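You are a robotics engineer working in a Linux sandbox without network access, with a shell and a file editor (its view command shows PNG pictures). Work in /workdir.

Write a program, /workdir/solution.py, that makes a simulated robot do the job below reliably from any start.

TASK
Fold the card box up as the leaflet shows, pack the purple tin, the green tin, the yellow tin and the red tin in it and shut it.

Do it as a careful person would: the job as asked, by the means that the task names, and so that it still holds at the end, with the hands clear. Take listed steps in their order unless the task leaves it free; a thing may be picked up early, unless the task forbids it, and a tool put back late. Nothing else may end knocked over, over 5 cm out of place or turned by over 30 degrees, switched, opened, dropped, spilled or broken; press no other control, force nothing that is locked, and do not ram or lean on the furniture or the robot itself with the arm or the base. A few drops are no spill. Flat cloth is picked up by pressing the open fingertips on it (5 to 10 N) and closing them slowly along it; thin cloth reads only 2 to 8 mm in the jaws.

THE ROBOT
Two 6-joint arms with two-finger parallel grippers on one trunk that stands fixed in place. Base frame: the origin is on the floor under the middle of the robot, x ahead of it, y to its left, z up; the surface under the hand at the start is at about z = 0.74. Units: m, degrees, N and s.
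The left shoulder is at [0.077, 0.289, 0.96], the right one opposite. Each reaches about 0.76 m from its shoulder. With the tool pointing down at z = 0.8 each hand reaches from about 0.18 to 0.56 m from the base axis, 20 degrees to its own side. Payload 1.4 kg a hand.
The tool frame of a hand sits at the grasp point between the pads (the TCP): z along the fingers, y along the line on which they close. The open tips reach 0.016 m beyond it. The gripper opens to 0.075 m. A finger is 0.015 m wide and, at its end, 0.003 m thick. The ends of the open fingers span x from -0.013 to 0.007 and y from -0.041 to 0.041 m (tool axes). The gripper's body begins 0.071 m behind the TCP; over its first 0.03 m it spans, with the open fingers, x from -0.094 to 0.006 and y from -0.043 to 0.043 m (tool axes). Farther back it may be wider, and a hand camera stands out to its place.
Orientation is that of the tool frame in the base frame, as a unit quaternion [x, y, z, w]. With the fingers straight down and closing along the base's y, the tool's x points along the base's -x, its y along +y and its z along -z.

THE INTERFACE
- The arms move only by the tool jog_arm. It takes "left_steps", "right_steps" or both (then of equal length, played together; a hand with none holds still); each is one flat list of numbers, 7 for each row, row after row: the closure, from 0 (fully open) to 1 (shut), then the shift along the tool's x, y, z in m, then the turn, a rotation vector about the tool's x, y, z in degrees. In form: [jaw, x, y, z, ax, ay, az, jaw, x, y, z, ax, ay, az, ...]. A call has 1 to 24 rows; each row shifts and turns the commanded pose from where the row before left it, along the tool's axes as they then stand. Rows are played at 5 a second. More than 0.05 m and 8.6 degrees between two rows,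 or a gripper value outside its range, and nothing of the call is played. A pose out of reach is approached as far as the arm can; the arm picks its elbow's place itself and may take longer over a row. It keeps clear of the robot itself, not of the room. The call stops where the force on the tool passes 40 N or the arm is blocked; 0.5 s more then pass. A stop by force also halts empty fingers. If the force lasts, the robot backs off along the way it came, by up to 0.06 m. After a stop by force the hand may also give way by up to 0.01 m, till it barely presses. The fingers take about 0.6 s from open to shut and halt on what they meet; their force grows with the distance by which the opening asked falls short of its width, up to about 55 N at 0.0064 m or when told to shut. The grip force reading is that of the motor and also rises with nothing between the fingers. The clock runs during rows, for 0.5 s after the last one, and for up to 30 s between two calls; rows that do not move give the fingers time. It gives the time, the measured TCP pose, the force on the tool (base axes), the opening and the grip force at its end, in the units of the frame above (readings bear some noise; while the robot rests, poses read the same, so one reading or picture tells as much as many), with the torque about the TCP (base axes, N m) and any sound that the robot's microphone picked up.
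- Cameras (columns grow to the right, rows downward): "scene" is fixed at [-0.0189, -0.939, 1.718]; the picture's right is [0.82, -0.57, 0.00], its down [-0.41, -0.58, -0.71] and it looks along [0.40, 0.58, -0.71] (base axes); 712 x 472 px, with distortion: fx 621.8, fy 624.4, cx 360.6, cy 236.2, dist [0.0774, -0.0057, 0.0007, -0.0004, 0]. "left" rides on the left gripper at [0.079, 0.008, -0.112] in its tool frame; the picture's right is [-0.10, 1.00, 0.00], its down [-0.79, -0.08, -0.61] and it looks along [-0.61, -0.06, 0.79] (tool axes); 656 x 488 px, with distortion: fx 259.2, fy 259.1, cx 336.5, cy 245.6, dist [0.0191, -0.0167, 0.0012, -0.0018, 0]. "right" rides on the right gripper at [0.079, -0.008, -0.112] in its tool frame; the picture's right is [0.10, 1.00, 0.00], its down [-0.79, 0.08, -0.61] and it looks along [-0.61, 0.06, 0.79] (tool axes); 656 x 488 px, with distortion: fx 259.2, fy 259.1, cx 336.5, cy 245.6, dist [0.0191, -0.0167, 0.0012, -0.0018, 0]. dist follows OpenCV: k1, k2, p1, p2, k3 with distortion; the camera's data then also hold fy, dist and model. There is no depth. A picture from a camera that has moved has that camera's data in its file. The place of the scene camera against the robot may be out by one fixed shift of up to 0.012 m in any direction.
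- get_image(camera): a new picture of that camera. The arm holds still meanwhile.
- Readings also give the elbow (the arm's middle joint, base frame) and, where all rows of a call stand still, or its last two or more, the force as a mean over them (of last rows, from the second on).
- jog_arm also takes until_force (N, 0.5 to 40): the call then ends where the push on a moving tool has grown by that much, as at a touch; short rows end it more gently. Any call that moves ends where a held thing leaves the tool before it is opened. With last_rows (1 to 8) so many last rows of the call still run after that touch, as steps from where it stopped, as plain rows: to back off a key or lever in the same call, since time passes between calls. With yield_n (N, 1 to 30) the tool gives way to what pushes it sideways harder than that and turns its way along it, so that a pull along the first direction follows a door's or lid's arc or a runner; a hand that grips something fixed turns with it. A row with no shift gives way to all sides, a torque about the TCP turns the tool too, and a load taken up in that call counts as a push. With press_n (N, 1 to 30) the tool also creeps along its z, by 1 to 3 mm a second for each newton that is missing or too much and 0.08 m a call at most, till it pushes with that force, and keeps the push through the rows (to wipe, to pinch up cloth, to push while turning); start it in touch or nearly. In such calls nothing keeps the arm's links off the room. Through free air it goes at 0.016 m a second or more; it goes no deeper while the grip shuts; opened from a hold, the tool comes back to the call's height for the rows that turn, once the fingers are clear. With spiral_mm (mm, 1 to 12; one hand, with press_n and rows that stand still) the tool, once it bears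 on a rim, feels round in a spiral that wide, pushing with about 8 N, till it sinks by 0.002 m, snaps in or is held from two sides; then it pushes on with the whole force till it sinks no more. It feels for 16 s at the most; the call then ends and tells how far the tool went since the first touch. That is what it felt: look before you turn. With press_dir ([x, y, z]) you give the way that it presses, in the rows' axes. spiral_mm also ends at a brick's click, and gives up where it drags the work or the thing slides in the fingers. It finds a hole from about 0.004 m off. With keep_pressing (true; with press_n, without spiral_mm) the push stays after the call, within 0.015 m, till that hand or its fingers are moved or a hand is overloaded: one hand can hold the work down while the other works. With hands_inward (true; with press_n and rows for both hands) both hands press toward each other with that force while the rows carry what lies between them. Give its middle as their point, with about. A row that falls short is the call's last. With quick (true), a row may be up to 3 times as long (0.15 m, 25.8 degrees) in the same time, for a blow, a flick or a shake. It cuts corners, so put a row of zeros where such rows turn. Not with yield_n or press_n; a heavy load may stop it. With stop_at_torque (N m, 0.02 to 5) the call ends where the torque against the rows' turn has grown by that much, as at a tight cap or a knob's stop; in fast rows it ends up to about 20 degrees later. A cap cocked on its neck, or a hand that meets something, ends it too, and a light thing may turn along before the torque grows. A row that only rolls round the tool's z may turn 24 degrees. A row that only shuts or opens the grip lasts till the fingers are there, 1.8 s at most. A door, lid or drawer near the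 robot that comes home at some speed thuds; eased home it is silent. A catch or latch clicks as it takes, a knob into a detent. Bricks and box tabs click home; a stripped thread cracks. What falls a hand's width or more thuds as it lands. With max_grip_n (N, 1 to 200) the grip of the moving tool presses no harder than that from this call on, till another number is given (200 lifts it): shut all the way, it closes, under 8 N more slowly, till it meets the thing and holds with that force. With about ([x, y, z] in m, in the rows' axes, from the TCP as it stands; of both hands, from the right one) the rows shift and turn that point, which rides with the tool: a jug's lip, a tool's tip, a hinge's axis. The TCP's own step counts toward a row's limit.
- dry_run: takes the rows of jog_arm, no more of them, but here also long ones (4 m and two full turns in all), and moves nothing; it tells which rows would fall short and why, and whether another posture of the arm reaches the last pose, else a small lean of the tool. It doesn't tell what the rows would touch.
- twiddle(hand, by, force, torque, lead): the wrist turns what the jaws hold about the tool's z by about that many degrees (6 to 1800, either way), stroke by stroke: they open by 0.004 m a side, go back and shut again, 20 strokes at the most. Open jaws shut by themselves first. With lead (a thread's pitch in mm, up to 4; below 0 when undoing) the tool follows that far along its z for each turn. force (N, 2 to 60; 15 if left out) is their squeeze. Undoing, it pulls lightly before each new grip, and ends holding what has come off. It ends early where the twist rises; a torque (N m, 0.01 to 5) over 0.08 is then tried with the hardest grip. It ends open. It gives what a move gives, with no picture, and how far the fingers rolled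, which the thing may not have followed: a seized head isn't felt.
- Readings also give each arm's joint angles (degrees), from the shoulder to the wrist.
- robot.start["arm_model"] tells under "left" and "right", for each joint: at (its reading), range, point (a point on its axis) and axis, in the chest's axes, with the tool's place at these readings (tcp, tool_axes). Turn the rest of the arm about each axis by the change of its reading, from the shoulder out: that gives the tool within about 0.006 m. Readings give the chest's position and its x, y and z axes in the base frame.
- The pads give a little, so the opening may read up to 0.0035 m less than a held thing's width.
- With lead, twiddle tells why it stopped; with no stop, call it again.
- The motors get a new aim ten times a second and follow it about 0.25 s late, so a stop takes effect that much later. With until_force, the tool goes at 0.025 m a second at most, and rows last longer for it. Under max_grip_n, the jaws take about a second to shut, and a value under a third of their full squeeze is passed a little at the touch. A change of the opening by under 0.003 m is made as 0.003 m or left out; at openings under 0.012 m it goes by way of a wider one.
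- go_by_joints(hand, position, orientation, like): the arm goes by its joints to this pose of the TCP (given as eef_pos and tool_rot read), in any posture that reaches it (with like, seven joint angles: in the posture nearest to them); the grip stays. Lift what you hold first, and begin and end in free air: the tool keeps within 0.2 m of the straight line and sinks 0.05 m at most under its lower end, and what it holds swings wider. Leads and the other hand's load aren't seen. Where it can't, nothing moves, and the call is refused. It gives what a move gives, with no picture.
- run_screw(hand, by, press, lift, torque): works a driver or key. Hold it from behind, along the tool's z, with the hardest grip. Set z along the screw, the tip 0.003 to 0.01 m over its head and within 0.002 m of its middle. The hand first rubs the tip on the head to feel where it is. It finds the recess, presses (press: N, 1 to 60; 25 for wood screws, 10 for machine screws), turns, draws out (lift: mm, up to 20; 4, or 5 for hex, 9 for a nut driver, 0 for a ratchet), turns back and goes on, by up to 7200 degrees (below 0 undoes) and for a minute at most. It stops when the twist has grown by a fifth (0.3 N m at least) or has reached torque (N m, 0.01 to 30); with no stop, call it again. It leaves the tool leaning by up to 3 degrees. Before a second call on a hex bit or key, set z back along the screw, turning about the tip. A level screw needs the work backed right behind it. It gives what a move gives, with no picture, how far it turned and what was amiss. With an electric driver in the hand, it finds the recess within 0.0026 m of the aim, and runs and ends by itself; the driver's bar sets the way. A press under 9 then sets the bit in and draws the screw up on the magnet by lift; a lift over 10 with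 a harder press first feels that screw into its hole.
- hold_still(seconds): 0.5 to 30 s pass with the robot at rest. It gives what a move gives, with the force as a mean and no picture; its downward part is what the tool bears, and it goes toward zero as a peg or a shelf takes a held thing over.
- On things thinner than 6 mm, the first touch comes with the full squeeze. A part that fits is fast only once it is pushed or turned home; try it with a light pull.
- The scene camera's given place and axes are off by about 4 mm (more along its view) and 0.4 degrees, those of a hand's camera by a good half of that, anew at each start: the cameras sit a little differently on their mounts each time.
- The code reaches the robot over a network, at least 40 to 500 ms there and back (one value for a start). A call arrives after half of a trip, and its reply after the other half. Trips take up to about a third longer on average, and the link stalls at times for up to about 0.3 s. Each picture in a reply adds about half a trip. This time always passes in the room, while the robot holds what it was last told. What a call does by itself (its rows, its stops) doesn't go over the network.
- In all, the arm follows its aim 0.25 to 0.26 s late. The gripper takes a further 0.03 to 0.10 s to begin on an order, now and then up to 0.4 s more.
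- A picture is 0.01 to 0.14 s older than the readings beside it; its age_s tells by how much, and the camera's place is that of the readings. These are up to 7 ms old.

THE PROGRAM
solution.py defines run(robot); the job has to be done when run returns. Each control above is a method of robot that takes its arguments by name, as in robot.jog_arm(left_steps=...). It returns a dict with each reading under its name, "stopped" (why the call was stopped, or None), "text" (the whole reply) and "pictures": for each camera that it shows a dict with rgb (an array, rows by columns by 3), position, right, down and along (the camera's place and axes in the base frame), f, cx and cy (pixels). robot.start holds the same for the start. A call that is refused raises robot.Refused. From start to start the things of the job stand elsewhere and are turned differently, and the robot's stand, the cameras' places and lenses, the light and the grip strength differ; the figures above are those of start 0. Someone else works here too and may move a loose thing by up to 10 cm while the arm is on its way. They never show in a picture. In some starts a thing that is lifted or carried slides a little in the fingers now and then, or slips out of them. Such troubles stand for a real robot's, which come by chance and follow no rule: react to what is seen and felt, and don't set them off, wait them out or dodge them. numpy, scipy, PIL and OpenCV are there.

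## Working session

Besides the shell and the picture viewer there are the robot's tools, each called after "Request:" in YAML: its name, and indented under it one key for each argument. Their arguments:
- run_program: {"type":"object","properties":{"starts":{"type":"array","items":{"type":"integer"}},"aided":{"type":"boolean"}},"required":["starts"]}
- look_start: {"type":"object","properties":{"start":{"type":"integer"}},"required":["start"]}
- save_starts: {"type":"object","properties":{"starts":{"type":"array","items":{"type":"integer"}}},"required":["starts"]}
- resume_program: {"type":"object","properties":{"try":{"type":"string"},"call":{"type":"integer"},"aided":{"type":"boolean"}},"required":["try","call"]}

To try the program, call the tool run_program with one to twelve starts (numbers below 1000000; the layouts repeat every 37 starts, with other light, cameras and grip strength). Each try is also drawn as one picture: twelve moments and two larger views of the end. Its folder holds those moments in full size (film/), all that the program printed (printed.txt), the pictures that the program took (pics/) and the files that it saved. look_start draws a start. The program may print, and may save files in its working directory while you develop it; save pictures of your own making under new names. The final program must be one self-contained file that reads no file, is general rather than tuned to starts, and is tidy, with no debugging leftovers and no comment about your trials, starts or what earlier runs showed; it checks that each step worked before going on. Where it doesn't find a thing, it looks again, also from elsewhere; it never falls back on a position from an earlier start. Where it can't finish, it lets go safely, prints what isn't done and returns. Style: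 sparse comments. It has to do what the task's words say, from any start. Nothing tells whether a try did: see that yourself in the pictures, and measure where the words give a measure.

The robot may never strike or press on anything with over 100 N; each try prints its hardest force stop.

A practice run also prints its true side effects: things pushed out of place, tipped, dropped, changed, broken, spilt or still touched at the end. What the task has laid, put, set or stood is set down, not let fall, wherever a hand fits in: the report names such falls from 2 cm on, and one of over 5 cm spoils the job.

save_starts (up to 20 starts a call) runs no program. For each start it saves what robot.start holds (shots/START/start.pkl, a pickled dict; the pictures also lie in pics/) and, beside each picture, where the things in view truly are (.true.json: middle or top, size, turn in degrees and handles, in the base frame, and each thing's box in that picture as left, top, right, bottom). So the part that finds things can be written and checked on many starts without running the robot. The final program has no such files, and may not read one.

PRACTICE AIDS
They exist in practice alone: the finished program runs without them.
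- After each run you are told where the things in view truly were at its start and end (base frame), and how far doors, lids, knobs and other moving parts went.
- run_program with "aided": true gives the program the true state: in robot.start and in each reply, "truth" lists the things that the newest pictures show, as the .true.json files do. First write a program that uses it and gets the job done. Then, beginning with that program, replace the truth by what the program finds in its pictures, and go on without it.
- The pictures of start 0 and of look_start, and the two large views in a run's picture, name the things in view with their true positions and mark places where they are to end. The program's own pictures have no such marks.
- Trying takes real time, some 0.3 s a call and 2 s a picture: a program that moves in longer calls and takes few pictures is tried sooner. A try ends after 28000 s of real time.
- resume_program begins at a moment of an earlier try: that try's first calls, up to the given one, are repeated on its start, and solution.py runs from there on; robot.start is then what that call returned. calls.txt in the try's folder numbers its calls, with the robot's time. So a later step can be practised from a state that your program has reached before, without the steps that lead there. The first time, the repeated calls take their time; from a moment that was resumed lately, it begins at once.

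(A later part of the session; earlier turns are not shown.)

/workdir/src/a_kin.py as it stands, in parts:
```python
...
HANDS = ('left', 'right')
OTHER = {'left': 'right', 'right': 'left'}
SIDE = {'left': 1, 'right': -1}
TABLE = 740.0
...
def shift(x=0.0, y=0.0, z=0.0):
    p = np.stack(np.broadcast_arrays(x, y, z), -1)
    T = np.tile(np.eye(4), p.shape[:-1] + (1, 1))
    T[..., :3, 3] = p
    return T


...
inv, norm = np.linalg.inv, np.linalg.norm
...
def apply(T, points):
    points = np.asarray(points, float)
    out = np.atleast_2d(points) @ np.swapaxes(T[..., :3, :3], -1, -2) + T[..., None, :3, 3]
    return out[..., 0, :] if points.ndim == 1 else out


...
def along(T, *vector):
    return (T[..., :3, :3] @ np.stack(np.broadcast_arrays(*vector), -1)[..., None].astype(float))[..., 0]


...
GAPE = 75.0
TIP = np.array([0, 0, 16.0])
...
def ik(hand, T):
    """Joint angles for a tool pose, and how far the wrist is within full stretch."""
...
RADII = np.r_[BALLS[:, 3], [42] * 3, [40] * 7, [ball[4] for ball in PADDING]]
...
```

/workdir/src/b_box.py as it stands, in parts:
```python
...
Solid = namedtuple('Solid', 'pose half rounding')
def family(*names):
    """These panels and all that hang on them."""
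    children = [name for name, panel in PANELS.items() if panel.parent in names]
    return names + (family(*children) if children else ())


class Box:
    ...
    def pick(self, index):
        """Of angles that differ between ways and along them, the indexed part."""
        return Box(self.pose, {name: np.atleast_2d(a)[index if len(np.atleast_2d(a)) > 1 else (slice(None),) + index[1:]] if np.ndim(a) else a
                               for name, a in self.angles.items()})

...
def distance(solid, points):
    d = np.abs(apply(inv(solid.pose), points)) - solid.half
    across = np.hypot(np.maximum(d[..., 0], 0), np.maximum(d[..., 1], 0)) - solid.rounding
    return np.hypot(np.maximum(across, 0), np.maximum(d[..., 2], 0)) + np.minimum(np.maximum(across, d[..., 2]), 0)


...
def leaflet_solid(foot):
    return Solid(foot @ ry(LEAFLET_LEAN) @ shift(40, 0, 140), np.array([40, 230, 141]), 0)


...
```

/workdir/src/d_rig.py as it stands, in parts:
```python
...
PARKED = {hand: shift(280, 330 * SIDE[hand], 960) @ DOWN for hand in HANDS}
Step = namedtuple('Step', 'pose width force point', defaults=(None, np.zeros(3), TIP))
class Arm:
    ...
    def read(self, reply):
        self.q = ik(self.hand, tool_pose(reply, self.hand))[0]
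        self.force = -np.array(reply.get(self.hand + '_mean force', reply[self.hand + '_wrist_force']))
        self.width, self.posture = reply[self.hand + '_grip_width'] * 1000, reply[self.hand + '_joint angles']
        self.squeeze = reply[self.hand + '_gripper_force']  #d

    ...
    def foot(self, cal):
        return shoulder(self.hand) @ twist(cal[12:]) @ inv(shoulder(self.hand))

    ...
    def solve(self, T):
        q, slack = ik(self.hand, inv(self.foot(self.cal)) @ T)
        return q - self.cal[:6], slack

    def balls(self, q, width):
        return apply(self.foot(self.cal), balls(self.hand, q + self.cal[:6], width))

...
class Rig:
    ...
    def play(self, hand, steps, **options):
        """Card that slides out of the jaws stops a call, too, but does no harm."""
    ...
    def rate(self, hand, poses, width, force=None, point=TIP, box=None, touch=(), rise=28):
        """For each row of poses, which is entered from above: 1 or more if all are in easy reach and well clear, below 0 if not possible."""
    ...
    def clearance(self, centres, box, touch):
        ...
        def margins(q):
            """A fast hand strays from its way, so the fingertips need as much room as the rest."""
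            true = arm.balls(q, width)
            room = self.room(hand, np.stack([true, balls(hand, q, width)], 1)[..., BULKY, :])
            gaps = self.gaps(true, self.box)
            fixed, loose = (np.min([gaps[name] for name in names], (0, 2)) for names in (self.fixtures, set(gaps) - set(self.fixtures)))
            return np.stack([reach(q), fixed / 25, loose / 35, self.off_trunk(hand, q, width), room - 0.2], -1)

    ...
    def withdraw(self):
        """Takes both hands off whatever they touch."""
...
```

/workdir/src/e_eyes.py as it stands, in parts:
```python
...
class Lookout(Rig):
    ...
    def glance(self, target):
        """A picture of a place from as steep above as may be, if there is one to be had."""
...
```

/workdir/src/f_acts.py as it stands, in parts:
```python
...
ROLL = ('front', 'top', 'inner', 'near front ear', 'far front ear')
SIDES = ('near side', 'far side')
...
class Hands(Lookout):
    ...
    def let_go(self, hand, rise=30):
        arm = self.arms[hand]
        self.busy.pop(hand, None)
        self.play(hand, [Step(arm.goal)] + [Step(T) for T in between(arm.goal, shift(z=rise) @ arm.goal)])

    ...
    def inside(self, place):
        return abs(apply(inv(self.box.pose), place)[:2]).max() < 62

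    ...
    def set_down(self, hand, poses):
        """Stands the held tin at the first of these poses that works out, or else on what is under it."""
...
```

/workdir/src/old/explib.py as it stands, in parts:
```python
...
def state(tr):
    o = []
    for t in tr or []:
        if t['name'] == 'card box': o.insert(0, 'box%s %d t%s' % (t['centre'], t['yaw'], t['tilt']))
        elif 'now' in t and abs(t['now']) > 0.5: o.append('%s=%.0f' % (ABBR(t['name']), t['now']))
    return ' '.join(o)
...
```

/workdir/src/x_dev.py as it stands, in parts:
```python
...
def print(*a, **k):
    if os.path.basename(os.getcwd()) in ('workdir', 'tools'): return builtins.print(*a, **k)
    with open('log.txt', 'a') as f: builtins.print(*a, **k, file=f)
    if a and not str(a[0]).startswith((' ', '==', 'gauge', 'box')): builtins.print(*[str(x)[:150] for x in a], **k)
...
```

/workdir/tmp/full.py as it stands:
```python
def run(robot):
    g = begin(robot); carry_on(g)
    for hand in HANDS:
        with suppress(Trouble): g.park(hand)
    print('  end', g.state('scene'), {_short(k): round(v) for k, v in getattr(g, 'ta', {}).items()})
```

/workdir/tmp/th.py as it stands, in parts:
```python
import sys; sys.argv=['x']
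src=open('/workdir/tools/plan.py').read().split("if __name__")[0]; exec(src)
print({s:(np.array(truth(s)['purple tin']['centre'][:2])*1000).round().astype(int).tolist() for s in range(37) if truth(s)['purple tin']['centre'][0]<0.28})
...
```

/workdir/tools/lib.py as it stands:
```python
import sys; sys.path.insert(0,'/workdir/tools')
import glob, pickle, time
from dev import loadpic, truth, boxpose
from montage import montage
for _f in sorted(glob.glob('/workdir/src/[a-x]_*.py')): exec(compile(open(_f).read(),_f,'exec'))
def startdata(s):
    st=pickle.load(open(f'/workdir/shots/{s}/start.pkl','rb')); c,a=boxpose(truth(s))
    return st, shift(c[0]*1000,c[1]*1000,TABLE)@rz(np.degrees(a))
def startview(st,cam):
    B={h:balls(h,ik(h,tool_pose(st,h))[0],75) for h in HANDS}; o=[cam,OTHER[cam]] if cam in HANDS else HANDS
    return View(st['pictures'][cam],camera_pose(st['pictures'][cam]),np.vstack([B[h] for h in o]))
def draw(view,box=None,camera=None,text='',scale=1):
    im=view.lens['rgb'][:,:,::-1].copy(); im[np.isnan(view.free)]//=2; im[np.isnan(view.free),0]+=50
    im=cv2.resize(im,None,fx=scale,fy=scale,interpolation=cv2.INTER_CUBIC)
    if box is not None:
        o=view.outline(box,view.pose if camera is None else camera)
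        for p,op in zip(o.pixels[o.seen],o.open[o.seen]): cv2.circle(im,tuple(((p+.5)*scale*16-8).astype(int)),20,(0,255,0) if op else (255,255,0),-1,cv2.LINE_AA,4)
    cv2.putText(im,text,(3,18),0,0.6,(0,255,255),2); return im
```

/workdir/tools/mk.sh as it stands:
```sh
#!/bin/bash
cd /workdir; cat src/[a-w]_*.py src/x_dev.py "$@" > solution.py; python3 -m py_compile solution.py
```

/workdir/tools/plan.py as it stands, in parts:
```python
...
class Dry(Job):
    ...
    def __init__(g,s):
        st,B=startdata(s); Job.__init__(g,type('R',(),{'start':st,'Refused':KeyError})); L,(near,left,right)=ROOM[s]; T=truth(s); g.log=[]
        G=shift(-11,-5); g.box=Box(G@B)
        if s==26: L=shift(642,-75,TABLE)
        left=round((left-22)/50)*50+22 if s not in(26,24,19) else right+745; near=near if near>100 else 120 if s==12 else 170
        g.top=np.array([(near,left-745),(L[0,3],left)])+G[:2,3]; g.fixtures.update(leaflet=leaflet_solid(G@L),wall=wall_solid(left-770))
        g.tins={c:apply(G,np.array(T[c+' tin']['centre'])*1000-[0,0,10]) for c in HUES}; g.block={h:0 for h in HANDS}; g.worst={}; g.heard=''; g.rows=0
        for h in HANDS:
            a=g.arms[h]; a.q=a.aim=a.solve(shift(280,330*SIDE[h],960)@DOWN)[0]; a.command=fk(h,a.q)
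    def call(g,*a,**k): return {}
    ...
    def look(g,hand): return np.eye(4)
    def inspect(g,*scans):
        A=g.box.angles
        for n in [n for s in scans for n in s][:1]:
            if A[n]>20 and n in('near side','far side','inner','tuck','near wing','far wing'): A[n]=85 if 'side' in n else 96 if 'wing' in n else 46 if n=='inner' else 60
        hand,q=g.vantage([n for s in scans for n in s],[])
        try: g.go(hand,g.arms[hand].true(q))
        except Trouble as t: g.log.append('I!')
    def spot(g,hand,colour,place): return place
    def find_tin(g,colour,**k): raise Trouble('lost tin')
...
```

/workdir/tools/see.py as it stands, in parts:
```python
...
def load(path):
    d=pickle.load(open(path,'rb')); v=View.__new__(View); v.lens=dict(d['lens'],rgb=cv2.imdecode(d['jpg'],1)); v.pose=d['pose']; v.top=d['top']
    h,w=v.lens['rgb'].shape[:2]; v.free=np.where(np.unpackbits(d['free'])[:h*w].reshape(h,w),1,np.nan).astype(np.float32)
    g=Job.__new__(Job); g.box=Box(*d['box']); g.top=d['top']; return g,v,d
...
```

```bash
cd /workdir; grep -n "def unit" -A2 src/*.py; tools/e <<'E'
sub('d',"                if norm(lag) < 7:\n","                if lag @ part[-1].force <= 7 * norm(part[-1].force):\n")
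sub('f',"if name == 'inner' else ([-25, 0, 25], [17, 22, 27, 32][:3 + (name in SIDES)])","if name == 'inner' else ([-25, 0, 25], [17, 22, 27])\n        if name in SIDES:\n            spots, leans = spots + [-60, 60], leans + [32]")
sub('f',"(max(leans) - most) / 30 + abs(v) / 500 +","(max(leans) - most) / 30 + (v / 100) ** 2 +")
sub('g',"(self.fixtures['leaflet'], 22)]","(self.fixtures['leaflet'], 15)]")
sub('e',"""        self.top = np.array([edges[:2], (foot[0, 3], edges[2])])
""","""        low, high = np.array([edges[:2], (foot[0, 3], edges[2])])
        self.top = np.array([np.maximum(low, high - TABLE_SIZE), (high[0], min(high[1], low[1] + TABLE_SIZE[1]))])
""")
sub('e',"views += self.glance(np.array([foot[0, 3] - 130, edges[2] - 70, TABLE]))","views += self.glance(np.r_[self.top[1] - [130, 70], TABLE])")
sub('e',"Sighting = namedtuple","# The table before the leaflet is no larger than this.\nTABLE_SIZE = np.array([390, 750])\nSighting = namedtuple")
E
python3 - <<'E'
s=open('/workdir/tools/plan.py').read()
s=s.replace("        for h in HANDS:\n            a=g.arms[h]; a.q","        if os.environ.get('TIGHT'): g.fixtures['leaflet']=leaflet_solid(shift(-4)@G@L); g.top[0,1]+=85\n        for h in HANDS:\n            a=g.arms[h]; a.q",1)
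open('/workdir/tools/plan.py','w').write(s)
E
export OMP_NUM_THREADS=1; (TIGHT=1 timeout 570 python3 tools/plan.py 12 > tmp/p1.txt 2>&1 &); timeout 570 python3 tools/plan.py 12; sleep 25; cat tmp/p1.txt
```

```text
src/c_see.py:34:def unit(v):
src/c_see.py-35-    return v / (norm(v, axis=-1, keepdims=True) + 1e-9)
src/c_see.py-36-
12 244 -102  -8 lf233 229s | ->360,-44,-10 NS:0.2c1.1 ->330,-32,-5 ->340,-80,-20 ->360,28,-10 ->360,-44,-10 ->370,28,-5 ->370,-8,0 PT:0.2 Fp224,117 {PT bring:greenL-0.3}
12 244 -102  -8 lf233 235s | ->350,-56,-10 ->350,-212,0 NS:0.1 ->340,-32,-10 ->320,-20,0 ->330,-128,-20 TH:0.2 ->360,28,-10 ->360,-44,-10 ->370,28,-5 ->320,-56,10 ->370,28,-5 PT:0.1c1.3 Fp224,117 {PT bring:greenL-0.4} PT:0.2
```

```bash
cd /workdir; tools/e <<'E'
sub('g',"""                if not isinstance(trouble, Unreachable):
                    self.withdraw()""","""                if isinstance(trouble, Unreachable):
                    self.margins = {what: max(margin - 2, 0) for what, margin in self.margins.items()}
                else:
                    self.withdraw()""")
E
grep -l "has been moved\|is not where" runs/*/log.txt | tr '\n' ' '; grep -h "has been moved\|is not where\|not in the fingers" runs/*/log.txt | sort | uniq -c; cat > tmp/t.py <<'E'
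import glob,pickle,re,numpy as np
for d in sorted(glob.glob('/workdir/runs/0[7-9]*')+glob.glob('/workdir/runs/1*')):
    f=sorted(glob.glob(d+'/at_*.pkl'),key=lambda f:int(re.findall(r'at_(\d+)',f)[0]))
    if not f: continue
    try: a=[pickle.load(open(x,'rb')) for x in f]
    except Exception as e: continue
    n=len(a[0].get('places',[])); out=[]
    if n>1: out.append('places %s'%[p[:2,3].round().tolist() for p in a[0]['places']])
    for p,q,x in zip(a,a[1:],f[1:]):
        for c in q.get('ttins',{}):
            if c in p.get('ttins',{}) and np.linalg.norm(q['ttins'][c]-p['ttins'][c])>15 and c not in q['doing'] and q['doing']!='shut the lid' and np.linalg.norm((p['ttins'][c]-p['tbox'][:3,3])[:2])>90: out.append('%s %s %s'%(q['doing'],c,(q['ttins'][c]-p['ttins'][c]).round()))
    if out: print(d[14:],out)
E
python3 tmp/t.py
```

```text
runs/079_start8/log.txt runs/092_start31/log.txt runs/093_start23/log.txt runs/094_start4/log.txt runs/097_start24/log.txt runs/100_start3/log.txt       2 fold the front wall: the box has been moved
      1 fold the near front ear: the box has been moved
      1 pack the green tin: the tin is not in the fingers
      2 pack the red tin: the red tin is not where it should be
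      1 pack the red tin: the tin is not in the fingers
      1 pack the yellow tin: the yellow tin is not where it should be
071_start31 ['fold the front wall green [69.  5.  0.]']
093_start23 ['fold the far front ear yellow [ 34. -37.   0.]']
094_start0 ['fold the near wing green [-1. 26.  0.]']
108_start160 ['places [[246.0, -104.0], [242.0, -105.0]]']
```

```bash
cd /workdir; grep -n "def sound" -A6 src/c_see.py; tools/e <<'E'
sub('e',"""    def accept(self, fit):
""","""    def inside(self, place):
        return abs(apply(inv(self.box.pose), place)[:2]).max() < 62

    def lay(self, pose):
        \"\"\"The box is now there, and the tins in it have gone along.\"\"\"
        self.tins.update({colour: apply(pose @ inv(self.box.pose), place) for colour, place in self.tins.items() if self.inside(place)})
        self.box.pose = pose

    def accept(self, fit):
        self.lay(fit.box.pose)
""")
sub('e',"""            self.box.pose = fit.box.pose
            raise Trouble""","""            self.lay(fit.box.pose)
            raise Trouble""")
sub('e',"""        self.box.pose = fit.box.pose
        return placed""","""        self.lay(fit.box.pose)
        return placed""")
cut('f',"        self.tins.update({colour: apply(B @","        self.play(hand, [Step(poses[1], 35)]","        self.lay(B)\n")
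cut('f',"    def inside(self","    def spot(","")
sub('f',"self.set_down(hand, [end, end, start])","self.set_down(hand, [end, start, start])")
sub('f',"""                    print('  held w %.1f' % arm.width, self.state(hand))  #d
""","""                    print('  held w %.1f' % arm.width)  #d
                    if pose is poses[0]:
                        self.look(hand)
""")
sub('g',"""            if colour not in self.tins:
                self.find_tin(""","""            if colour not in self.tins:
                self.inspect()
                self.find_tin(""")
E
tools/mk.sh tmp/full.py
```

```text
161:def sound(fit, least, points=slice(None), share=0.5):
162-    return fit is not None and fit.matched[points].sum() >= max(least, share * fit.seen[points].sum())
163-
164-
165-def fit_box(view, box, spreads, doubts, without=()):
166-    """Draws the model's outline to the edges in the picture. Spreads are those of the camera's pose and the box's place."""
167-    names = list(doubts)
```

Request:
run_program:
  starts: [113,114,115,116,124]
  aided: true

```text
start 113: the program ran to its end; ended at 1597 s after 848 calls; force stops 0; side effects: none; picture: runs/109_start113/film.png
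truly, at the start (base frame, m): card box middle [0.325, -0.047, 0.741], turned -169.0 degrees; purple tin middle [0.221, 0.21, 0.75], turned 66.0 degrees; card box inside top [0.325, -0.049, 0.743], turned -169.0 degrees; green tin middle [0.314, 0.243, 0.75], turned -107.0 degrees; yellow tin middle [0.408, 0.252, 0.75], turned -78.0 degrees; red tin middle [0.489, 0.261, 0.75], turned -91.0 degrees; card box right side middle [0.215, -0.068, 0.741], turned to 0.0 degrees (shut 90.0, open 0.0); card box front wall middle [0.304, 0.063, 0.741], turned to -0.0 degrees (shut 90.0, open 0.0); card box right front ear middle [0.194, 0.042, 0.741], turned to -0.0 degrees (shut 90.0, open 0.0); card box wall top middle [0.298, 0.091, 0.741], turned to -0.0 degrees (shut 90.0, open 0.0); card box inner wall middle [0.293, 0.119, 0.741], turned to -0.0 degrees (shut 90.0, open 0.0); card box left side middle [0.435, -0.026, 0.741], turned to 0.0 degrees (shut 90.0, open 0.0); card box back wall middle [0.346, -0.158, 0.741], turned to -0.0 degrees (shut 90.0, open 0.0); card box right back ear middle [0.236, -0.178, 0.741], turned to 0.0 degrees (shut 90.0, open 0.0); card box left front ear middle [0.414, 0.084, 0.741], turned to -0.0 degrees (shut 90.0, open 0.0); card box left back ear middle [0.456, -0.136, 0.741], turned to 0.0 degrees (shut 90.0, open 0.0)
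truly, at the end (base frame, m): card box middle [0.371, 0.048, 0.741], turned 178.0 degrees; card box right front ear middle [0.316, 0.133, 0.767], turned to 89.6 degrees (shut 90.0, open 0.0); card box wall top middle [0.373, 0.132, 0.792], turned to 92.9 degrees (shut 90.0, open 0.0); card box front wall middle [0.373, 0.135, 0.767], turned to 89.5 degrees (shut 90.0, open 0.0); card box inner wall middle [0.373, 0.128, 0.767], turned to 86.3 degrees (shut 90.0, open 0.0); card box lid flap middle [0.373, 0.123, 0.765], turned to 85.1 degrees (shut 90.0, open 0.0); card box right side middle [0.284, 0.051, 0.767], turned to 89.6 degrees (shut 90.0, open 0.0); card box right lid wing middle [0.29, 0.046, 0.769], turned to 93.4 degrees (shut 90.0, open 0.0); card box lid middle [0.371, 0.041, 0.789], turned to 94.6 degrees (shut 90.0, open 0.0); card box right back ear middle [0.31, -0.034, 0.767], turned to 89.5 degrees (shut 90.0, open 0.0); bronze sculpture middle [0.287, -0.653, 1.132], turned 180.0 degrees; card box back wall middle [0.368, -0.039, 0.767], turned to 87.7 degrees (shut 90.0, open 0.0); card box left side middle [0.457, 0.046, 0.767], turned to 90.0 degrees (shut 90.0, open 0.0)
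truly, parts that move: card box right side turns from 90 (shut) to 0 (open) degrees: 0 at the start, 0 to 146.9 on the way, 89.6 at the end; card box front wall turns from 90 (shut) to 0 (open) degrees: -0 at the start, -0.2 to 90.5 on the way, 89.5 at the end; card box right front ear turns from 90 (shut) to 0 (open) degrees: -0 at the start, -27.9 to 158 on the way, 89.6 at the end; card box wall top turns from 90 (shut) to 0 (open) degrees: -0 at the start, -0 to 94.8 on the way, 92.9 at the end; card box inner wall turns from 90 (shut) to 0 (open) degrees: -0 at the start, -0 to 125 on the way, 86.3 at the end; card box left side turns from 90 (shut) to 0 (open) degrees: 0 at the start, 0 to 146.7 on the way, 90 at the end; card box back wall turns from 90 (shut) to 0 (open) degrees: -0 at the start, -0.3 to 91.1 on the way, 87.7 at the end; card box right back ear turns from 90 (shut) to 0 (open) degrees: 0 at the start, -27.9 to 154 on the way, 89.5 at the end
pack the purple tin: the purple tin is not where it should be

start 114: the program ran to its end; ended at 1662 s after 968 calls; force stops 0; side effects: none; picture: runs/109_start114/film.png
truly, at the start (base frame, m): card box middle [0.369, -0.141, 0.741], turned -176.0 degrees; purple tin middle [0.235, 0.179, 0.75], turned 81.0 degrees; card box inside top [0.369, -0.143, 0.743], turned -176.0 degrees; green tin middle [0.335, 0.126, 0.75], turned -106.0 degrees; yellow tin middle [0.421, 0.127, 0.75], turned -72.0 degrees; red tin middle [0.504, 0.153, 0.75], turned -85.0 degrees; card box right side middle [0.257, -0.15, 0.741], turned to 0.0 degrees (shut 90.0, open 0.0); card box inner wall middle [0.357, 0.028, 0.741], turned to -0.0 degrees (shut 90.0, open 0.0); card box front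 wall middle [0.361, -0.029, 0.741], turned to -0.0 degrees (shut 90.0, open 0.0); card box right front ear middle [0.249, -0.037, 0.741], turned to -0.0 degrees (shut 90.0, open 0.0); card box wall top middle [0.359, 0.0, 0.741], turned to -0.0 degrees (shut 90.0, open 0.0); card box right back ear middle [0.266, -0.261, 0.741], turned to 0.0 degrees (shut 90.0, open 0.0); card box back wall middle [0.377, -0.253, 0.741], turned to -0.0 degrees (shut 90.0, open 0.0); card box left side middle [0.481, -0.133, 0.741], turned to 0.0 degrees (shut 90.0, open 0.0); card box left front ear middle [0.473, -0.021, 0.741], turned to -0.0 degrees (shut 90.0, open 0.0); card box left back ear middle [0.489, -0.244, 0.741], turned to 0.0 degrees (shut 90.0, open 0.0)
truly, at the end (base frame, m): card box middle [0.409, -0.007, 0.741], turned -179.0 degrees; card box right back ear middle [0.352, -0.091, 0.767], turned to 89.4 degrees (shut 90.0, open 0.0); card box back wall middle [0.41, -0.095, 0.767], turned to 87.6 degrees (shut 90.0, open 0.0); card box right front ear middle [0.351, 0.076, 0.767], turned to 89.6 degrees (shut 90.0, open 0.0); card box wall top middle [0.408, 0.077, 0.792], turned to 91.2 degrees (shut 90.0, open 0.0); card box front wall middle [0.408, 0.08, 0.767], turned to 89.4 degrees (shut 90.0, open 0.0); card box inner wall middle [0.408, 0.073, 0.767], turned to 88.0 degrees (shut 90.0, open 0.0); card box lid flap middle [0.408, 0.068, 0.769], turned to 86.5 degrees (shut 90.0, open 0.0); card box right lid wing middle [0.329, -0.012, 0.771], turned to 94.2 degrees (shut 90.0, open 0.0); card box right side middle [0.323, -0.008, 0.767], turned to 89.6 degrees (shut 90.0, open 0.0); card box lid middle [0.409, -0.014, 0.791], turned to 93.2 degrees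 (shut 90.0, open 0.0); box leaflet middle [0.633, -0.182, 0.873], turned -93.0 degrees; card box left side middle [0.496, -0.006, 0.767], turned to 89.8 degrees (shut 90.0, open 0.0); bronze sculpture middle [0.287, -0.753, 1.132], turned 180.0 degrees
truly, parts that move: card box right side turns from 90 (shut) to 0 (open) degrees: 0 at the start, 0 to 147.2 on the way, 89.6 at the end; card box inner wall turns from 90 (shut) to 0 (open) degrees: -0 at the start, -0 to 122.7 on the way, 88 at the end; card box front wall turns from 90 (shut) to 0 (open) degrees: -0 at the start, -0.1 to 90.6 on the way, 89.4 at the end; card box right front ear turns from 90 (shut) to 0 (open) degrees: -0 at the start, -28.4 to 154.5 on the way, 89.6 at the end; card box wall top turns from 90 (shut) to 0 (open) degrees: -0 at the start, -0 to 94.4 on the way, 91.2 at the end; card box right back ear turns from 90 (shut) to 0 (open) degrees: 0 at the start, -28.3 to 155.1 on the way, 89.4 at the end; card box back wall turns from 90 (shut) to 0 (open) degrees: -0 at the start, -0.1 to 90.6 on the way, 87.6 at the end; card box left side turns from 90 (shut) to 0 (open) degrees: 0 at the start, 0 to 146.1 on the way, 89.8 at the end

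start 115: the program ran to its end; ended at 1620 s after 829 calls; force stops 0; side effects: none; picture: runs/109_start115/film.png
truly, at the start (base frame, m): card box middle [0.363, 0.025, 0.741], turned 177.0 degrees; purple tin middle [0.281, 0.276, 0.75], turned -167.0 degrees; card box inside top [0.363, 0.023, 0.743], turned 177.0 degrees; green tin middle [0.483, 0.276, 0.75], turned 5.0 degrees; yellow tin middle [0.37, 0.259, 0.75], turned 4.0 degrees; red tin middle [0.57, 0.284, 0.75], turned 176.0 degrees; card box right side middle [0.251, 0.031, 0.741], turned to 0.0 degrees (shut 90.0, open 0.0); card box right back ear middle [0.245, -0.081, 0.741], turned to 0.0 degrees (shut 90.0, open 0.0); card box back wall middle [0.357, -0.087, 0.741], turned to -0.0 degrees (shut 90.0, open 0.0); card box right front ear middle [0.256, 0.143, 0.741], turned to -0.0 degrees (shut 90.0, open 0.0); card box right lid wing middle [0.25, -0.192, 0.741], turned to 0.0 degrees (shut 90.0, open 0.0); card box front wall middle [0.368, 0.137, 0.741], turned to -0.0 degrees (shut 90.0, open 0.0); card box lid middle [0.351, -0.194, 0.741], turned to 0.0 degrees (shut 90.0, open 0.0); card box left side middle [0.475, 0.019, 0.741], turned to 0.0 degrees (shut 90.0, open 0.0); card box left back ear middle [0.469, -0.092, 0.741], turned to 0.0 degrees (shut 90.0, open 0.0); card box wall top middle [0.37, 0.166, 0.741], turned to -0.0 degrees (shut 90.0, open 0.0)
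truly, at the end (base frame, m): card box inside top [0.403, 0.037, 0.743], turned 175.0 degrees; card box right front ear middle [0.353, 0.127, 0.767], turned to 89.6 degrees (shut 90.0, open 0.0); card box wall top middle [0.41, 0.122, 0.792], turned to 92.8 degrees (shut 90.0, open 0.0); card box front wall middle [0.41, 0.125, 0.767], turned to 89.5 degrees (shut 90.0, open 0.0); card box inner wall middle [0.41, 0.118, 0.767], turned to 86.4 degrees (shut 90.0, open 0.0); card box lid flap middle [0.409, 0.114, 0.765], turned to 85.1 degrees (shut 90.0, open 0.0); card box right back ear middle [0.338, -0.039, 0.767], turned to 89.5 degrees (shut 90.0, open 0.0); card box right side middle [0.317, 0.046, 0.767], turned to 90.1 degrees (shut 90.0, open 0.0); card box back wall middle [0.395, -0.048, 0.767], turned to 87.7 degrees (shut 90.0, open 0.0); card box right lid wing middle [0.323, 0.041, 0.769], turned to 95.9 degrees (shut 90.0, open 0.0); bronze sculpture middle [0.337, -0.653, 1.132], turned 180.0 degrees; card box lid middle [0.402, 0.032, 0.789], turned to 94.6 degrees (shut 90.0, open 0.0); card box left lid wing middle [0.482, 0.027, 0.769], turned to 95.8 degrees (shut 90.0, open 0.0); card box left side middle [0.489, 0.031, 0.767], turned to 89.6 degrees (shut 90.0, open 0.0)
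truly, parts that move: card box right side turns from 90 (shut) to 0 (open) degrees: 0 at the start, 0 to 144.7 on the way, 90.1 at the end; card box right back ear turns from 90 (shut) to 0 (open) degrees: 0 at the start, -22.3 to 158.7 on the way, 89.5 at the end; card box back wall turns from 90 (shut) to 0 (open) degrees: -0 at the start, -0.2 to 91 on the way, 87.7 at the end; card box right front ear turns from 90 (shut) to 0 (open) degrees: -0 at the start, -22.3 to 155.9 on the way, 89.6 at the end; card box right lid wing turns from 90 (shut) to 0 (open) degrees: 0 at the start, 0 to 172 on the way, 95.9 at the end; card box front wall turns from 90 (shut) to 0 (open) degrees: -0 at the start, -0.1 to 90.6 on the way, 89.5 at the end; card box lid turns from 90 (shut) to 0 (open) degrees: 0 at the start, -2.9 to 94.6 on the way, 94.6 at the end; card box left side turns from 90 (shut) to 0 (open) degrees: 0 at the start, 0 to 140.7 on the way, 89.6 at the end
fold the front wall: the left hand is held up

start 116: the program ran to its end; ended at 1626 s after 858 calls; force stops 0; side effects: none; picture: runs/109_start116/film.png
truly, at the start (base frame, m): card box middle [0.301, -0.16, 0.741], turned 175.0 degrees; purple tin middle [0.219, 0.16, 0.75], turned -59.0 degrees; card box inside top [0.301, -0.162, 0.743], turned 175.0 degrees; green tin middle [0.327, 0.156, 0.75], turned -98.0 degrees; yellow tin middle [0.424, 0.155, 0.75], turned -64.0 degrees; red tin middle [0.523, 0.073, 0.75], turned -94.0 degrees; card box front wall middle [0.311, -0.049, 0.741], turned to -0.0 degrees (shut 90.0, open 0.0); card box wall top middle [0.314, -0.02, 0.741], turned to -0.0 degrees (shut 90.0, open 0.0); card box left side middle [0.413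, -0.17, 0.741], turned to 0.0 degrees (shut 90.0, open 0.0); card box left front ear middle [0.423, -0.058, 0.741], turned to -0.0 degrees (shut 90.0, open 0.0); card box inner wall middle [0.316, 0.009, 0.741], turned to -0.0 degrees (shut 90.0, open 0.0); card box right side middle [0.19, -0.15, 0.741], turned to -0.0 degrees (shut 90.0, open 0.0); card box right front ear middle [0.2, -0.038, 0.741], turned to -0.0 degrees (shut 90.0, open 0.0); card box back wall middle [0.291, -0.272, 0.741], turned to -0.0 degrees (shut 90.0, open 0.0); card box left back ear middle [0.403, -0.282, 0.741], turned to 0.0 degrees (shut 90.0, open 0.0); card box right back ear middle [0.18, -0.262, 0.741], turned to 0.0 degrees (shut 90.0, open 0.0)
truly, at the end (base frame, m): card box middle [0.356, -0.003, 0.741], turned 179.0 degrees; card box inside top [0.356, -0.005, 0.743], turned 179.0 degrees; card box right back ear middle [0.296, -0.086, 0.767], turned to 89.8 degrees (shut 90.0, open 0.0); card box wall top middle [0.357, 0.08, 0.792], turned to 91.6 degrees (shut 90.0, open 0.0); card box back wall middle [0.354, -0.091, 0.767], turned to 87.9 degrees (shut 90.0, open 0.0); card box right front ear middle [0.299, 0.081, 0.767], turned to 89.6 degrees (shut 90.0, open 0.0); card box front wall middle [0.357, 0.084, 0.767], turned to 89.4 degrees (shut 90.0, open 0.0); card box inner wall middle [0.357, 0.077, 0.767], turned to 87.6 degrees (shut 90.0, open 0.0); card box lid flap middle [0.357, 0.072, 0.765], turned to 85.4 degrees (shut 90.0, open 0.0); card box lid middle [0.355, -0.01, 0.789], turned to 94.4 degrees (shut 90.0, open 0.0); card box right lid wing middle [0.275, -0.006, 0.769], turned to 95.0 degrees (shut 90.0, open 0.0); card box right side middle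 [0.269, -0.002, 0.767], turned to 89.6 degrees (shut 90.0, open 0.0); box leaflet middle [0.629, -0.193, 0.873], turned -85.0 degrees; card box left lid wing middle [0.436, -0.008, 0.769], turned to 95.5 degrees (shut 90.0, open 0.0); card box left side middle [0.442, -0.004, 0.767], turned to 89.6 degrees (shut 90.0, open 0.0); bronze sculpture middle [0.287, -0.753, 1.132], turned 180.0 degrees
truly, parts that move: card box front wall turns from 90 (shut) to 0 (open) degrees: -0 at the start, -0.1 to 90.6 on the way, 89.4 at the end; card box wall top turns from 90 (shut) to 0 (open) degrees: -0 at the start, -0 to 93.6 on the way, 91.6 at the end; card box left side turns from 90 (shut) to 0 (open) degrees: 0 at the start, 0 to 145 on the way, 89.6 at the end; card box left front ear turns from 90 (shut) to 0 (open) degrees: -0 at the start, -23.5 to 156.8 on the way, 89.6 at the end; card box inner wall turns from 90 (shut) to 0 (open) degrees: -0 at the start, -0 to 123.4 on the way, 87.6 at the end; card box right side turns from 90 (shut) to 0 (open) degrees: -0 at the start, -0 to 145.1 on the way, 89.6 at the end; card box right front ear turns from 90 (shut) to 0 (open) degrees: -0 at the start, -23.7 to 154.2 on the way, 89.6 at the end; card box back wall turns from 90 (shut) to 0 (open) degrees: -0 at the start, -0.3 to 90.6 on the way, 87.9 at the end
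pack the green tin: the green tin is not where it should be
STOP right right hand out of reach, approached as far as the arm can: row 17 (row 17: the arm would meet the other arm; short by 0.01 m and 1.0 degrees)
pack the green tin: the right arm was stopped

start 124: the program ran to its end; ended at 1554 s after 906 calls; force stops 0; side effects: none; picture: runs/109_start124/film.png
truly, at the start (base frame, m): card box middle [0.387, -0.195, 0.741], turned 173.0 degrees; purple tin middle [0.31, 0.069, 0.75], turned -81.0 degrees; card box inside top [0.387, -0.196, 0.743], turned 173.0 degrees; green tin middle [0.437, 0.096, 0.75], turned -108.0 degrees; yellow tin middle [0.546, 0.03, 0.75], turned -46.0 degrees; red tin middle [0.566, 0.129, 0.75], turned 122.0 degrees; card box inner wall middle [0.408, -0.026, 0.741], turned to -0.0 degrees (shut 90.0, open 0.0); card box right front ear middle [0.29, -0.069, 0.741], turned to -0.0 degrees (shut 90.0, open 0.0); card box right side middle [0.276, -0.181, 0.741], turned to 0.0 degrees (shut 90.0, open 0.0); card box wall top middle [0.404, -0.054, 0.741], turned to -0.0 degrees (shut 90.0, open 0.0); card box front wall middle [0.401, -0.083, 0.741], turned to -0.0 degrees (shut 90.0, open 0.0); card box right back ear middle [0.263, -0.292, 0.741], turned to 0.0 degrees (shut 90.0, open 0.0); card box back wall middle [0.374, -0.306, 0.741], turned to -0.0 degrees (shut 90.0, open 0.0); card box left side middle [0.499, -0.208, 0.741], turned to 0.0 degrees (shut 90.0, open 0.0); card box left front ear middle [0.512, -0.096, 0.741], turned to -0.0 degrees (shut 90.0, open 0.0); card box left back ear middle [0.485, -0.319, 0.741], turned to 0.0 degrees (shut 90.0, open 0.0)
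truly, at the end (base frame, m): card box middle [0.412, -0.068, 0.741], turned 166.0 degrees; card box inside top [0.412, -0.069, 0.743], turned 166.0 degrees; card box right back ear middle [0.336, -0.135, 0.767], turned to 89.4 degrees (shut 90.0, open 0.0); card box back wall middle [0.391, -0.153, 0.767], turned to 87.6 degrees (shut 90.0, open 0.0); card box lid middle [0.411, -0.075, 0.791], turned to 93.4 degrees (shut 90.0, open 0.0); card box right lid wing middle [0.333, -0.052, 0.771], turned to 94.6 degrees (shut 90.0, open 0.0); card box right side middle [0.328, -0.047, 0.767], turned to 89.6 degrees (shut 90.0, open 0.0); card box left lid wing middle [0.489, -0.091, 0.771], turned to 95.2 degrees (shut 90.0, open 0.0); card box left side middle [0.497, -0.089, 0.767], turned to 89.7 degrees (shut 90.0, open 0.0); card box wall top middle [0.433, 0.013, 0.792], turned to 91.6 degrees (shut 90.0, open 0.0); card box front wall middle [0.433, 0.016, 0.767], turned to 89.4 degrees (shut 90.0, open 0.0); card box inner wall middle [0.432, 0.01, 0.767], turned to 87.6 degrees (shut 90.0, open 0.0); card box lid flap middle [0.431, 0.005, 0.768], turned to 86.3 degrees (shut 90.0, open 0.0); box leaflet middle [0.688, -0.247, 0.873], turned -91.0 degrees
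truly, parts that move: card box inner wall turns from 90 (shut) to 0 (open) degrees: -0 at the start, -0 to 124.2 on the way, 87.6 at the end; card box right front ear turns from 90 (shut) to 0 (open) degrees: -0 at the start, -30.2 to 154.7 on the way, 89.6 at the end; card box right side turns from 90 (shut) to 0 (open) degrees: 0 at the start, 0 to 147.6 on the way, 89.6 at the end; card box wall top turns from 90 (shut) to 0 (open) degrees: -0 at the start, -0 to 95.2 on the way, 91.6 at the end; card box front wall turns from 90 (shut) to 0 (open) degrees: -0 at the start, -0.1 to 90.6 on the way, 89.4 at the end; card box right back ear turns from 90 (shut) to 0 (open) degrees: 0 at the start, -30.1 to 156.9 on the way, 89.4 at the end; card box back wall turns from 90 (shut) to 0 (open) degrees: -0 at the start, -0.7 to 90.8 on the way, 87.6 at the end; card box left side turns from 90 (shut) to 0 (open) degrees: 0 at the start, 0 to 146.5 on the way, 89.7 at the end
STOP left left hand out of reach, approached as far as the arm can: row 4 (row 4: the arm would meet the other arm; short by 0.011 m and 0.0 degrees)
fold the front wall: the left arm was stopped
pack the purple tin: the purple tin is not where it should be
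```

```bash
cd /workdir; cat > tools/tins.py <<'E'
"""True tin places in the box frame, and the end angles, of aided runs."""
import glob,pickle,re,sys,numpy as np
for d in sorted(glob.glob('/workdir/runs/%s*'%sys.argv[1])):
    f=sorted(glob.glob(d+'/at_*.pkl'),key=lambda f:int(re.findall(r'at_(\d+)',f)[0])); a=[pickle.load(open(x,'rb')) for x in f]
    a=[x for x in a if 'tin' in x['doing']][-1:]
    for x in a: print(d[14:],{c[0]:(np.linalg.inv(x['tbox'])@np.r_[p,1])[:3].round().astype(int).tolist() for c,p in x['ttins'].items()})
E
python3 tools/tins.py 109; python3 tools/tins.py 108; f() { sed 's/  */ /g; s/ fix \[[^]]*\]//; s/\[ /[/g; s/\. / /g' | grep -v "checkpoint\|astray" | cut -c1-170; }; for s in 113 116 124; do echo "## $s"; grep -B9 -A8 "is not where" runs/109_start$s/log.txt | f; done
```

```text
109_start113 {'p': [-34, -35, 3], 'g': [36, 27, 3], 'y': [34, -32, 3], 'r': [-36, 26, 3]}
109_start114 {'p': [-39, -39, 3], 'g': [39, -40, 3], 'y': [33, 30, 3], 'r': [-36, 25, 3]}
109_start115 {'p': [-37, -38, 3], 'g': [32, 25, 3], 'y': [35, -40, 3], 'r': [-36, 25, 3]}
109_start116 {'p': [-37, -37, 3], 'g': [-37, 26, 3], 'y': [32, -35, 3], 'r': [39, 25, 3]}
109_start124 {'p': [-37, -41, 3], 'g': [31, -36, 3], 'y': [32, 21, 3], 'r': [-38, 27, 3]}
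108_start111 {'p': [37, -38, 3], 'g': [-41, -34, 3], 'y': [36, 26, 3], 'r': [-34, 33, 3]}
108_start112 {'p': [-37, -38, 3], 'g': [33, 23, 3], 'y': [30, -35, 3], 'r': [-38, 25, 3]}
108_start155 {'p': [-36, -38, 3], 'g': [34, 25, 3], 'y': [37, -37, 3], 'r': [-37, 24, 3]}
## 113
 lag left 8 [2 -3 7.] [-3 -2 -1.]
 lag left 18 [-2 4 -11.] [2 -3 -14.]
 over d(1 -101 0.2) t98 inner=86 back=91 nbe=105 lid=7 fw=96
 inspect #706 right 243/295 70/97 d(-1 -0 -0.0) inner=90/86 back=33/91~ tuck=54/58
== pack the purple tin
 plan move the purple tin 0.79 cost 0.19 left
 roll [37.5] tilt [12] spin 15.0 to [-37 -36 3.]
 tin purple -0.00 [-55.3 89.8]
pack the purple tin: the purple tin is not where it should be
 inspect #715 left 220/266 d(-2 -1 0.1) fs=86/90
 seek purple tin [399 -52.] 0.00
 seek purple tin [273 148.] 0.47
== pack the purple tin
 plan move the purple tin 1.18 cost 0.12 left
 roll [37.5] tilt [0] spin 45.0 to [-37 -36 3.]
 tin purple 0.68 [-1.3 0.8]
## 116
 held w 54.5
 look #714 left 84/90 d(1 -1 -0.2) front=86/90
 land left -5 F -0.3 -> -5.0 [0.3 -2.4 -0.9] sag 0.4
 tin purple 0.64 [-0.9 0.6]
== pack the green tin
 plan move the green tin 0.87 cost 0.46 left
 roll [-45.] tilt [-30] spin -30.0 to [35 -36 3.]
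 tin green -0.00 [54.3 -33 ]
pack the green tin: the green tin is not where it should be
 inspect #731 left 197/251 d(-2 0 0.2) 
 seek green tin [390 -153.] 0.00
 seek green tin [261 166.] 0.70
== pack the green tin
 plan move the green tin 0.79 cost 0.27 right
 roll [142.5] tilt [-12] spin -45.0 to [35 -36 3.]
STOP right right hand out of reach, approached as far as the arm can: row 17 (row 17: the arm would meet the other arm; short by 0.01 m and 1.0 degrees)
## 124
 wall -3.1 l[-27 86 44.] F[3 -3 -2.] r[-15 -232 4.] F[-2 1 -26.]
 lag left 18 [-8 3 -10.] [3 -4 -11.]
 over d(1 -100 0.2) t99 inner=88 top=92 nbe=95 back=91 lid=8
 inspect #767 right 245/305 72/103 d(-2 0 0.1) top=87/92 inner=93/88 back=31/33
== pack the purple tin
 plan move the purple tin 1.37 cost 0.15 right
 roll [142.5] tilt [0] spin 0.0 to [35 -36 3.]
 tin purple -0.00 [-27.7 -29 ]
pack the purple tin: the purple tin is not where it should be
 inspect #776 right 148/189 d(-2 3 0.2) top=88/92 inner=93/88
 seek purple tin [420 -203.] 0.00
 seek purple tin [329 120.] 0.66
== pack the purple tin
 plan move the purple tin 0.96 cost 0.00 left
 roll [37.5] tilt [0] spin 0.0 to [-37 -36 3.]
 tin purple 0.67 [1.3 4 ]
```

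```bash
cd /workdir; f() { sed 's/  */ /g; s/ fix \[[^]]*\]//; s/\[ /[/g; s/\. / /g' | grep -v "checkpoint\|astray" | cut -c1-190; }; grep -A5 "^STOP" runs/109_start116/log.txt | f;  echo; grep -B7 -A8 "^STOP" runs/109_start124/log.txt | f; echo; grep -B12 -A22 "held up" runs/109_start115/log.txt | f
```

```text
STOP right right hand out of reach, approached as far as the arm can: row 17 (row 17: the arm would meet the other arm; short by 0.01 m and 1.0 degrees)
 at call 735 ['perform1788', 'bring1647', 'go801', 'travel813'] q [68 60 50 60 -6 -29.] now [67 60 50 60 -6 -29.] trunk 1.07 F [2 5 1.] w 75
pack the green tin: the right arm was stopped
== pack the green tin
 plan move the green tin 0.72 cost 0.27 left

 look #388 right 59/78 d(2 -0 0.0) 
 land right -2.5 F 0.6 -> -4.4 [0.3 1.5 2.5] sag -1.8
 pressed [2.2 -66.9 60.5] [-4 0 -35.] d(0 0 -0.1) inner=117
 down 3 w 9.0 [-0 1 -10.] [-1 0 -33.] heard: click, click
 clicked d(0 0 -0.1) inner=96 top=84
 land left -16 F -1.2 -> -2.9 [4.4 -5.7 -10.1] sag 0.8
 both [-23.7 23.2 24.6] [-5 7 -13.] [-4 -2 -34.] heard: click, click d(-1 1 -0.3) inner=85 top=95
STOP left left hand out of reach, approached as far as the arm can: row 4 (row 4: the arm would meet the other arm; short by 0.011 m and 0.0 degrees)
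 at call 419 ['act1888', 'roll_front1510', 'latch1548', 'let_go1307'] q [-59 40 85 30 -39 -58.] now [-59 41 86 28 -38 -58.] trunk 3.71 F [0 1 1.] w 30
fold the front wall: the left arm was stopped
 inspect #430 right 122/128 77/80 d(-0 -1 0.1) front=91/90 top=93/94 inner=86/86
 inspect #432 right 110/143 68/80 d(0 -9 0.1) front=90/90 top=91/94 inner=86/86 fbe=-13/-10

 plan press the tabs home 0.81 cost 1.02 work 0.81 hold 1.13 gap 0.82
 plan fold the front wall 0.92 cost 0.41 work 0.92 hold 1.50 gap 0.93
 v [15] facing [-1] cant [0] [-45]
 look #274 left 166/227 d(1 -1 -0.1) 
 land right -5 F -1.0 -> -10.1 [1.2 1.6 -1.7] sag 0.0
 hold right [-17 -64 -0.] tilt 25 [0 0 -26.]
 lag left 0 [3 7 -5.] [-2 -2 2.]
 lag left 2 [1 6 -4.] [-2 -1 1.]
 lag left 4 [-2 -10 3.] [-3 -9 -8.]
 lag left 6 [-1 -19 3.] [-0 -18 -20.]
 lag left 8 [-1 -17 3.] [-2 -10 -13.]
 lag left 10 [-1 -20 7.] [0 -6 -9.]
fold the front wall: the left hand is held up
 inspect #305 left 159/194 38/55 d(-1 2 -0.0) front=27/30 top=13/1 inner=58/60
 inspect #307 left 167/199 72/88 d(0 -2 -0.2) front=28/30 top=11/1 inner=54/60
== fold the front wall
 arrange -0.27 -> 0.02 30 ('near side', array([390., -32.]), -15)
 plan slide the box 1.50 cost 0.07 left
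 look #310 left 93/109 d(-0 -2 -0.1) top=11/1 inner=54/60
 inspect #317 left 156/178 d(-1 0 0.4) 
 plan press the tabs home 0.94 cost 0.98 work 0.99 hold 1.40 gap 0.94
 plan fold the front wall 0.99 cost 0.65 work 0.99 hold 1.50 gap 1.85
 v [15] facing [-1] cant [0] [-45]
 look #319 left 161/198 d(1 -1 -0.0) top=11/1 inner=54/60
 land right -5 F -0.9 -> -11.2 [1.8 0.9 -1.3] sag 0.2
 hold right [4 -63 0.] tilt 35 [-2 0 -25.]
 lag left 2 [2 9 -3.] [2 0 0.]
 lag left 4 [0 9 -5.] [2 1 -1.]
 lag left 6 [-1 8 -2.] [-3 -0 2.]
 lag left 8 [3 -6 8.] [2 1 -4.]
 slid left stopped in row 3 (le
 slid left stopped in row 3 (le
 rolled w 12.5 d(3 8 -0.2) ns=89 nfe=90 front=90 fs=89 top=51 inner=123 ffe=90
```

```bash
cd /workdir; cat > tmp/t.py <<'E'
exec(open('/workdir/tools/lib.py').read())
for h in HANDS:
    c=balls(h,ik(h,PARKED[h])[0],75); builtins.print((c-RADII[:,None]).min(0).round(),(c+RADII[:,None]).max(0).round())
E
python3 tmp/t.py; tools/e <<'E'
sub('d',"Step = namedtuple","PARKING = {hand: Solid(shift(200, 320 * SIDE[hand], 1140), np.array([180, 70, 200]), 0) for hand in HANDS}\nStep = namedtuple")
sub('d',"box=None, touch=(), rise=28):","box=None, touch=(), rise=28, alone=False):")
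sub('d',"""            clear = self.clearance(arm.balls(q[live], width), (box or self.box).pick((live,)), touch)
""","""            centres = arm.balls(q[live], width)
            clear = self.clearance(centres, (box or self.box).pick((live,)), touch)
            if alone:
                clear = np.minimum(clear, (distance(PARKING[OTHER[hand]], centres) - RADII).min(-1) / 15)
""")
cut('e',"        score = self.rate(hand, poses[:, None], GAPE, rise=0)","    def find_blank","""        score = self.rate(hand, poses[:, None], GAPE, rise=0, alone=True)
        return arm.solve(poses[(score > 0.9) & (apply(poses, TIP)[:, 2] > TABLE + 45)])[0]

""")
sub('f',"0, -28), point=heel, touch=touch)","0, -28), point=heel, touch=touch, alone=True)")
sub('f',"touch=family(wall) + ROLL[3:], rise=45)","touch=family(wall) + ROLL[3:], rise=45, alone=True)")
cut('f',"        scores = np.array([[self.rate(hand, shift(*spot)","        self.tins[colour] = place\n        # The tin","""        spots = [(place, gape)] + [(target, 62) for target in targets]
        scores = np.array([[self.rate(hand, shift(*spot) @ grips, width, rise=0, alone=True) for spot, width in spots] for hand in HANDS])
""")
sub('f',"        self.let_go('left', 60 if apply(left.pose, TIP)[2] < TABLE + 45 else 25)","        self.let_go('left', 25)")
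sub('x',"touch=(), top=1, rise=0):","touch=(), top=1, rise=0, alone=0):")
E
export OMP_NUM_THREADS=1; (timeout 570 python3 tools/plan.py 5 0 > tmp/p1.txt 2>&1 &); timeout 570 python3 tools/plan.py 13 8; cat tmp/p1.txt; tools/mk.sh tmp/full.py
```

```text
[ 34. 235. 944.] [ 428.  392. 1336.]
[  34. -392.  944.] [ 428. -235. 1336.]
13 376 -200  -7 lf207  55s | ->400,-164,5 ->370,-164,-15 ->400,-56,5 ->400,-80,-15
 8 331  -73 -23 lf187 188s | ->370,-164,0 r 1.24 ->370,-68,-20 ->380,28,-5 ->390,-20,-15 Fp238,47 {PT bring:greenL-0.1} ->400,28,-5
 5 290 -165  -5 lf230 139s | ->380,-92,0 ->370,-128,-5 ->350,-68,5 ->360,-152,-20 ->380,16,0 ->360,4,-15 ->380,16,0 PT:0.2 ->360,-32,-5 RT:0.2
```

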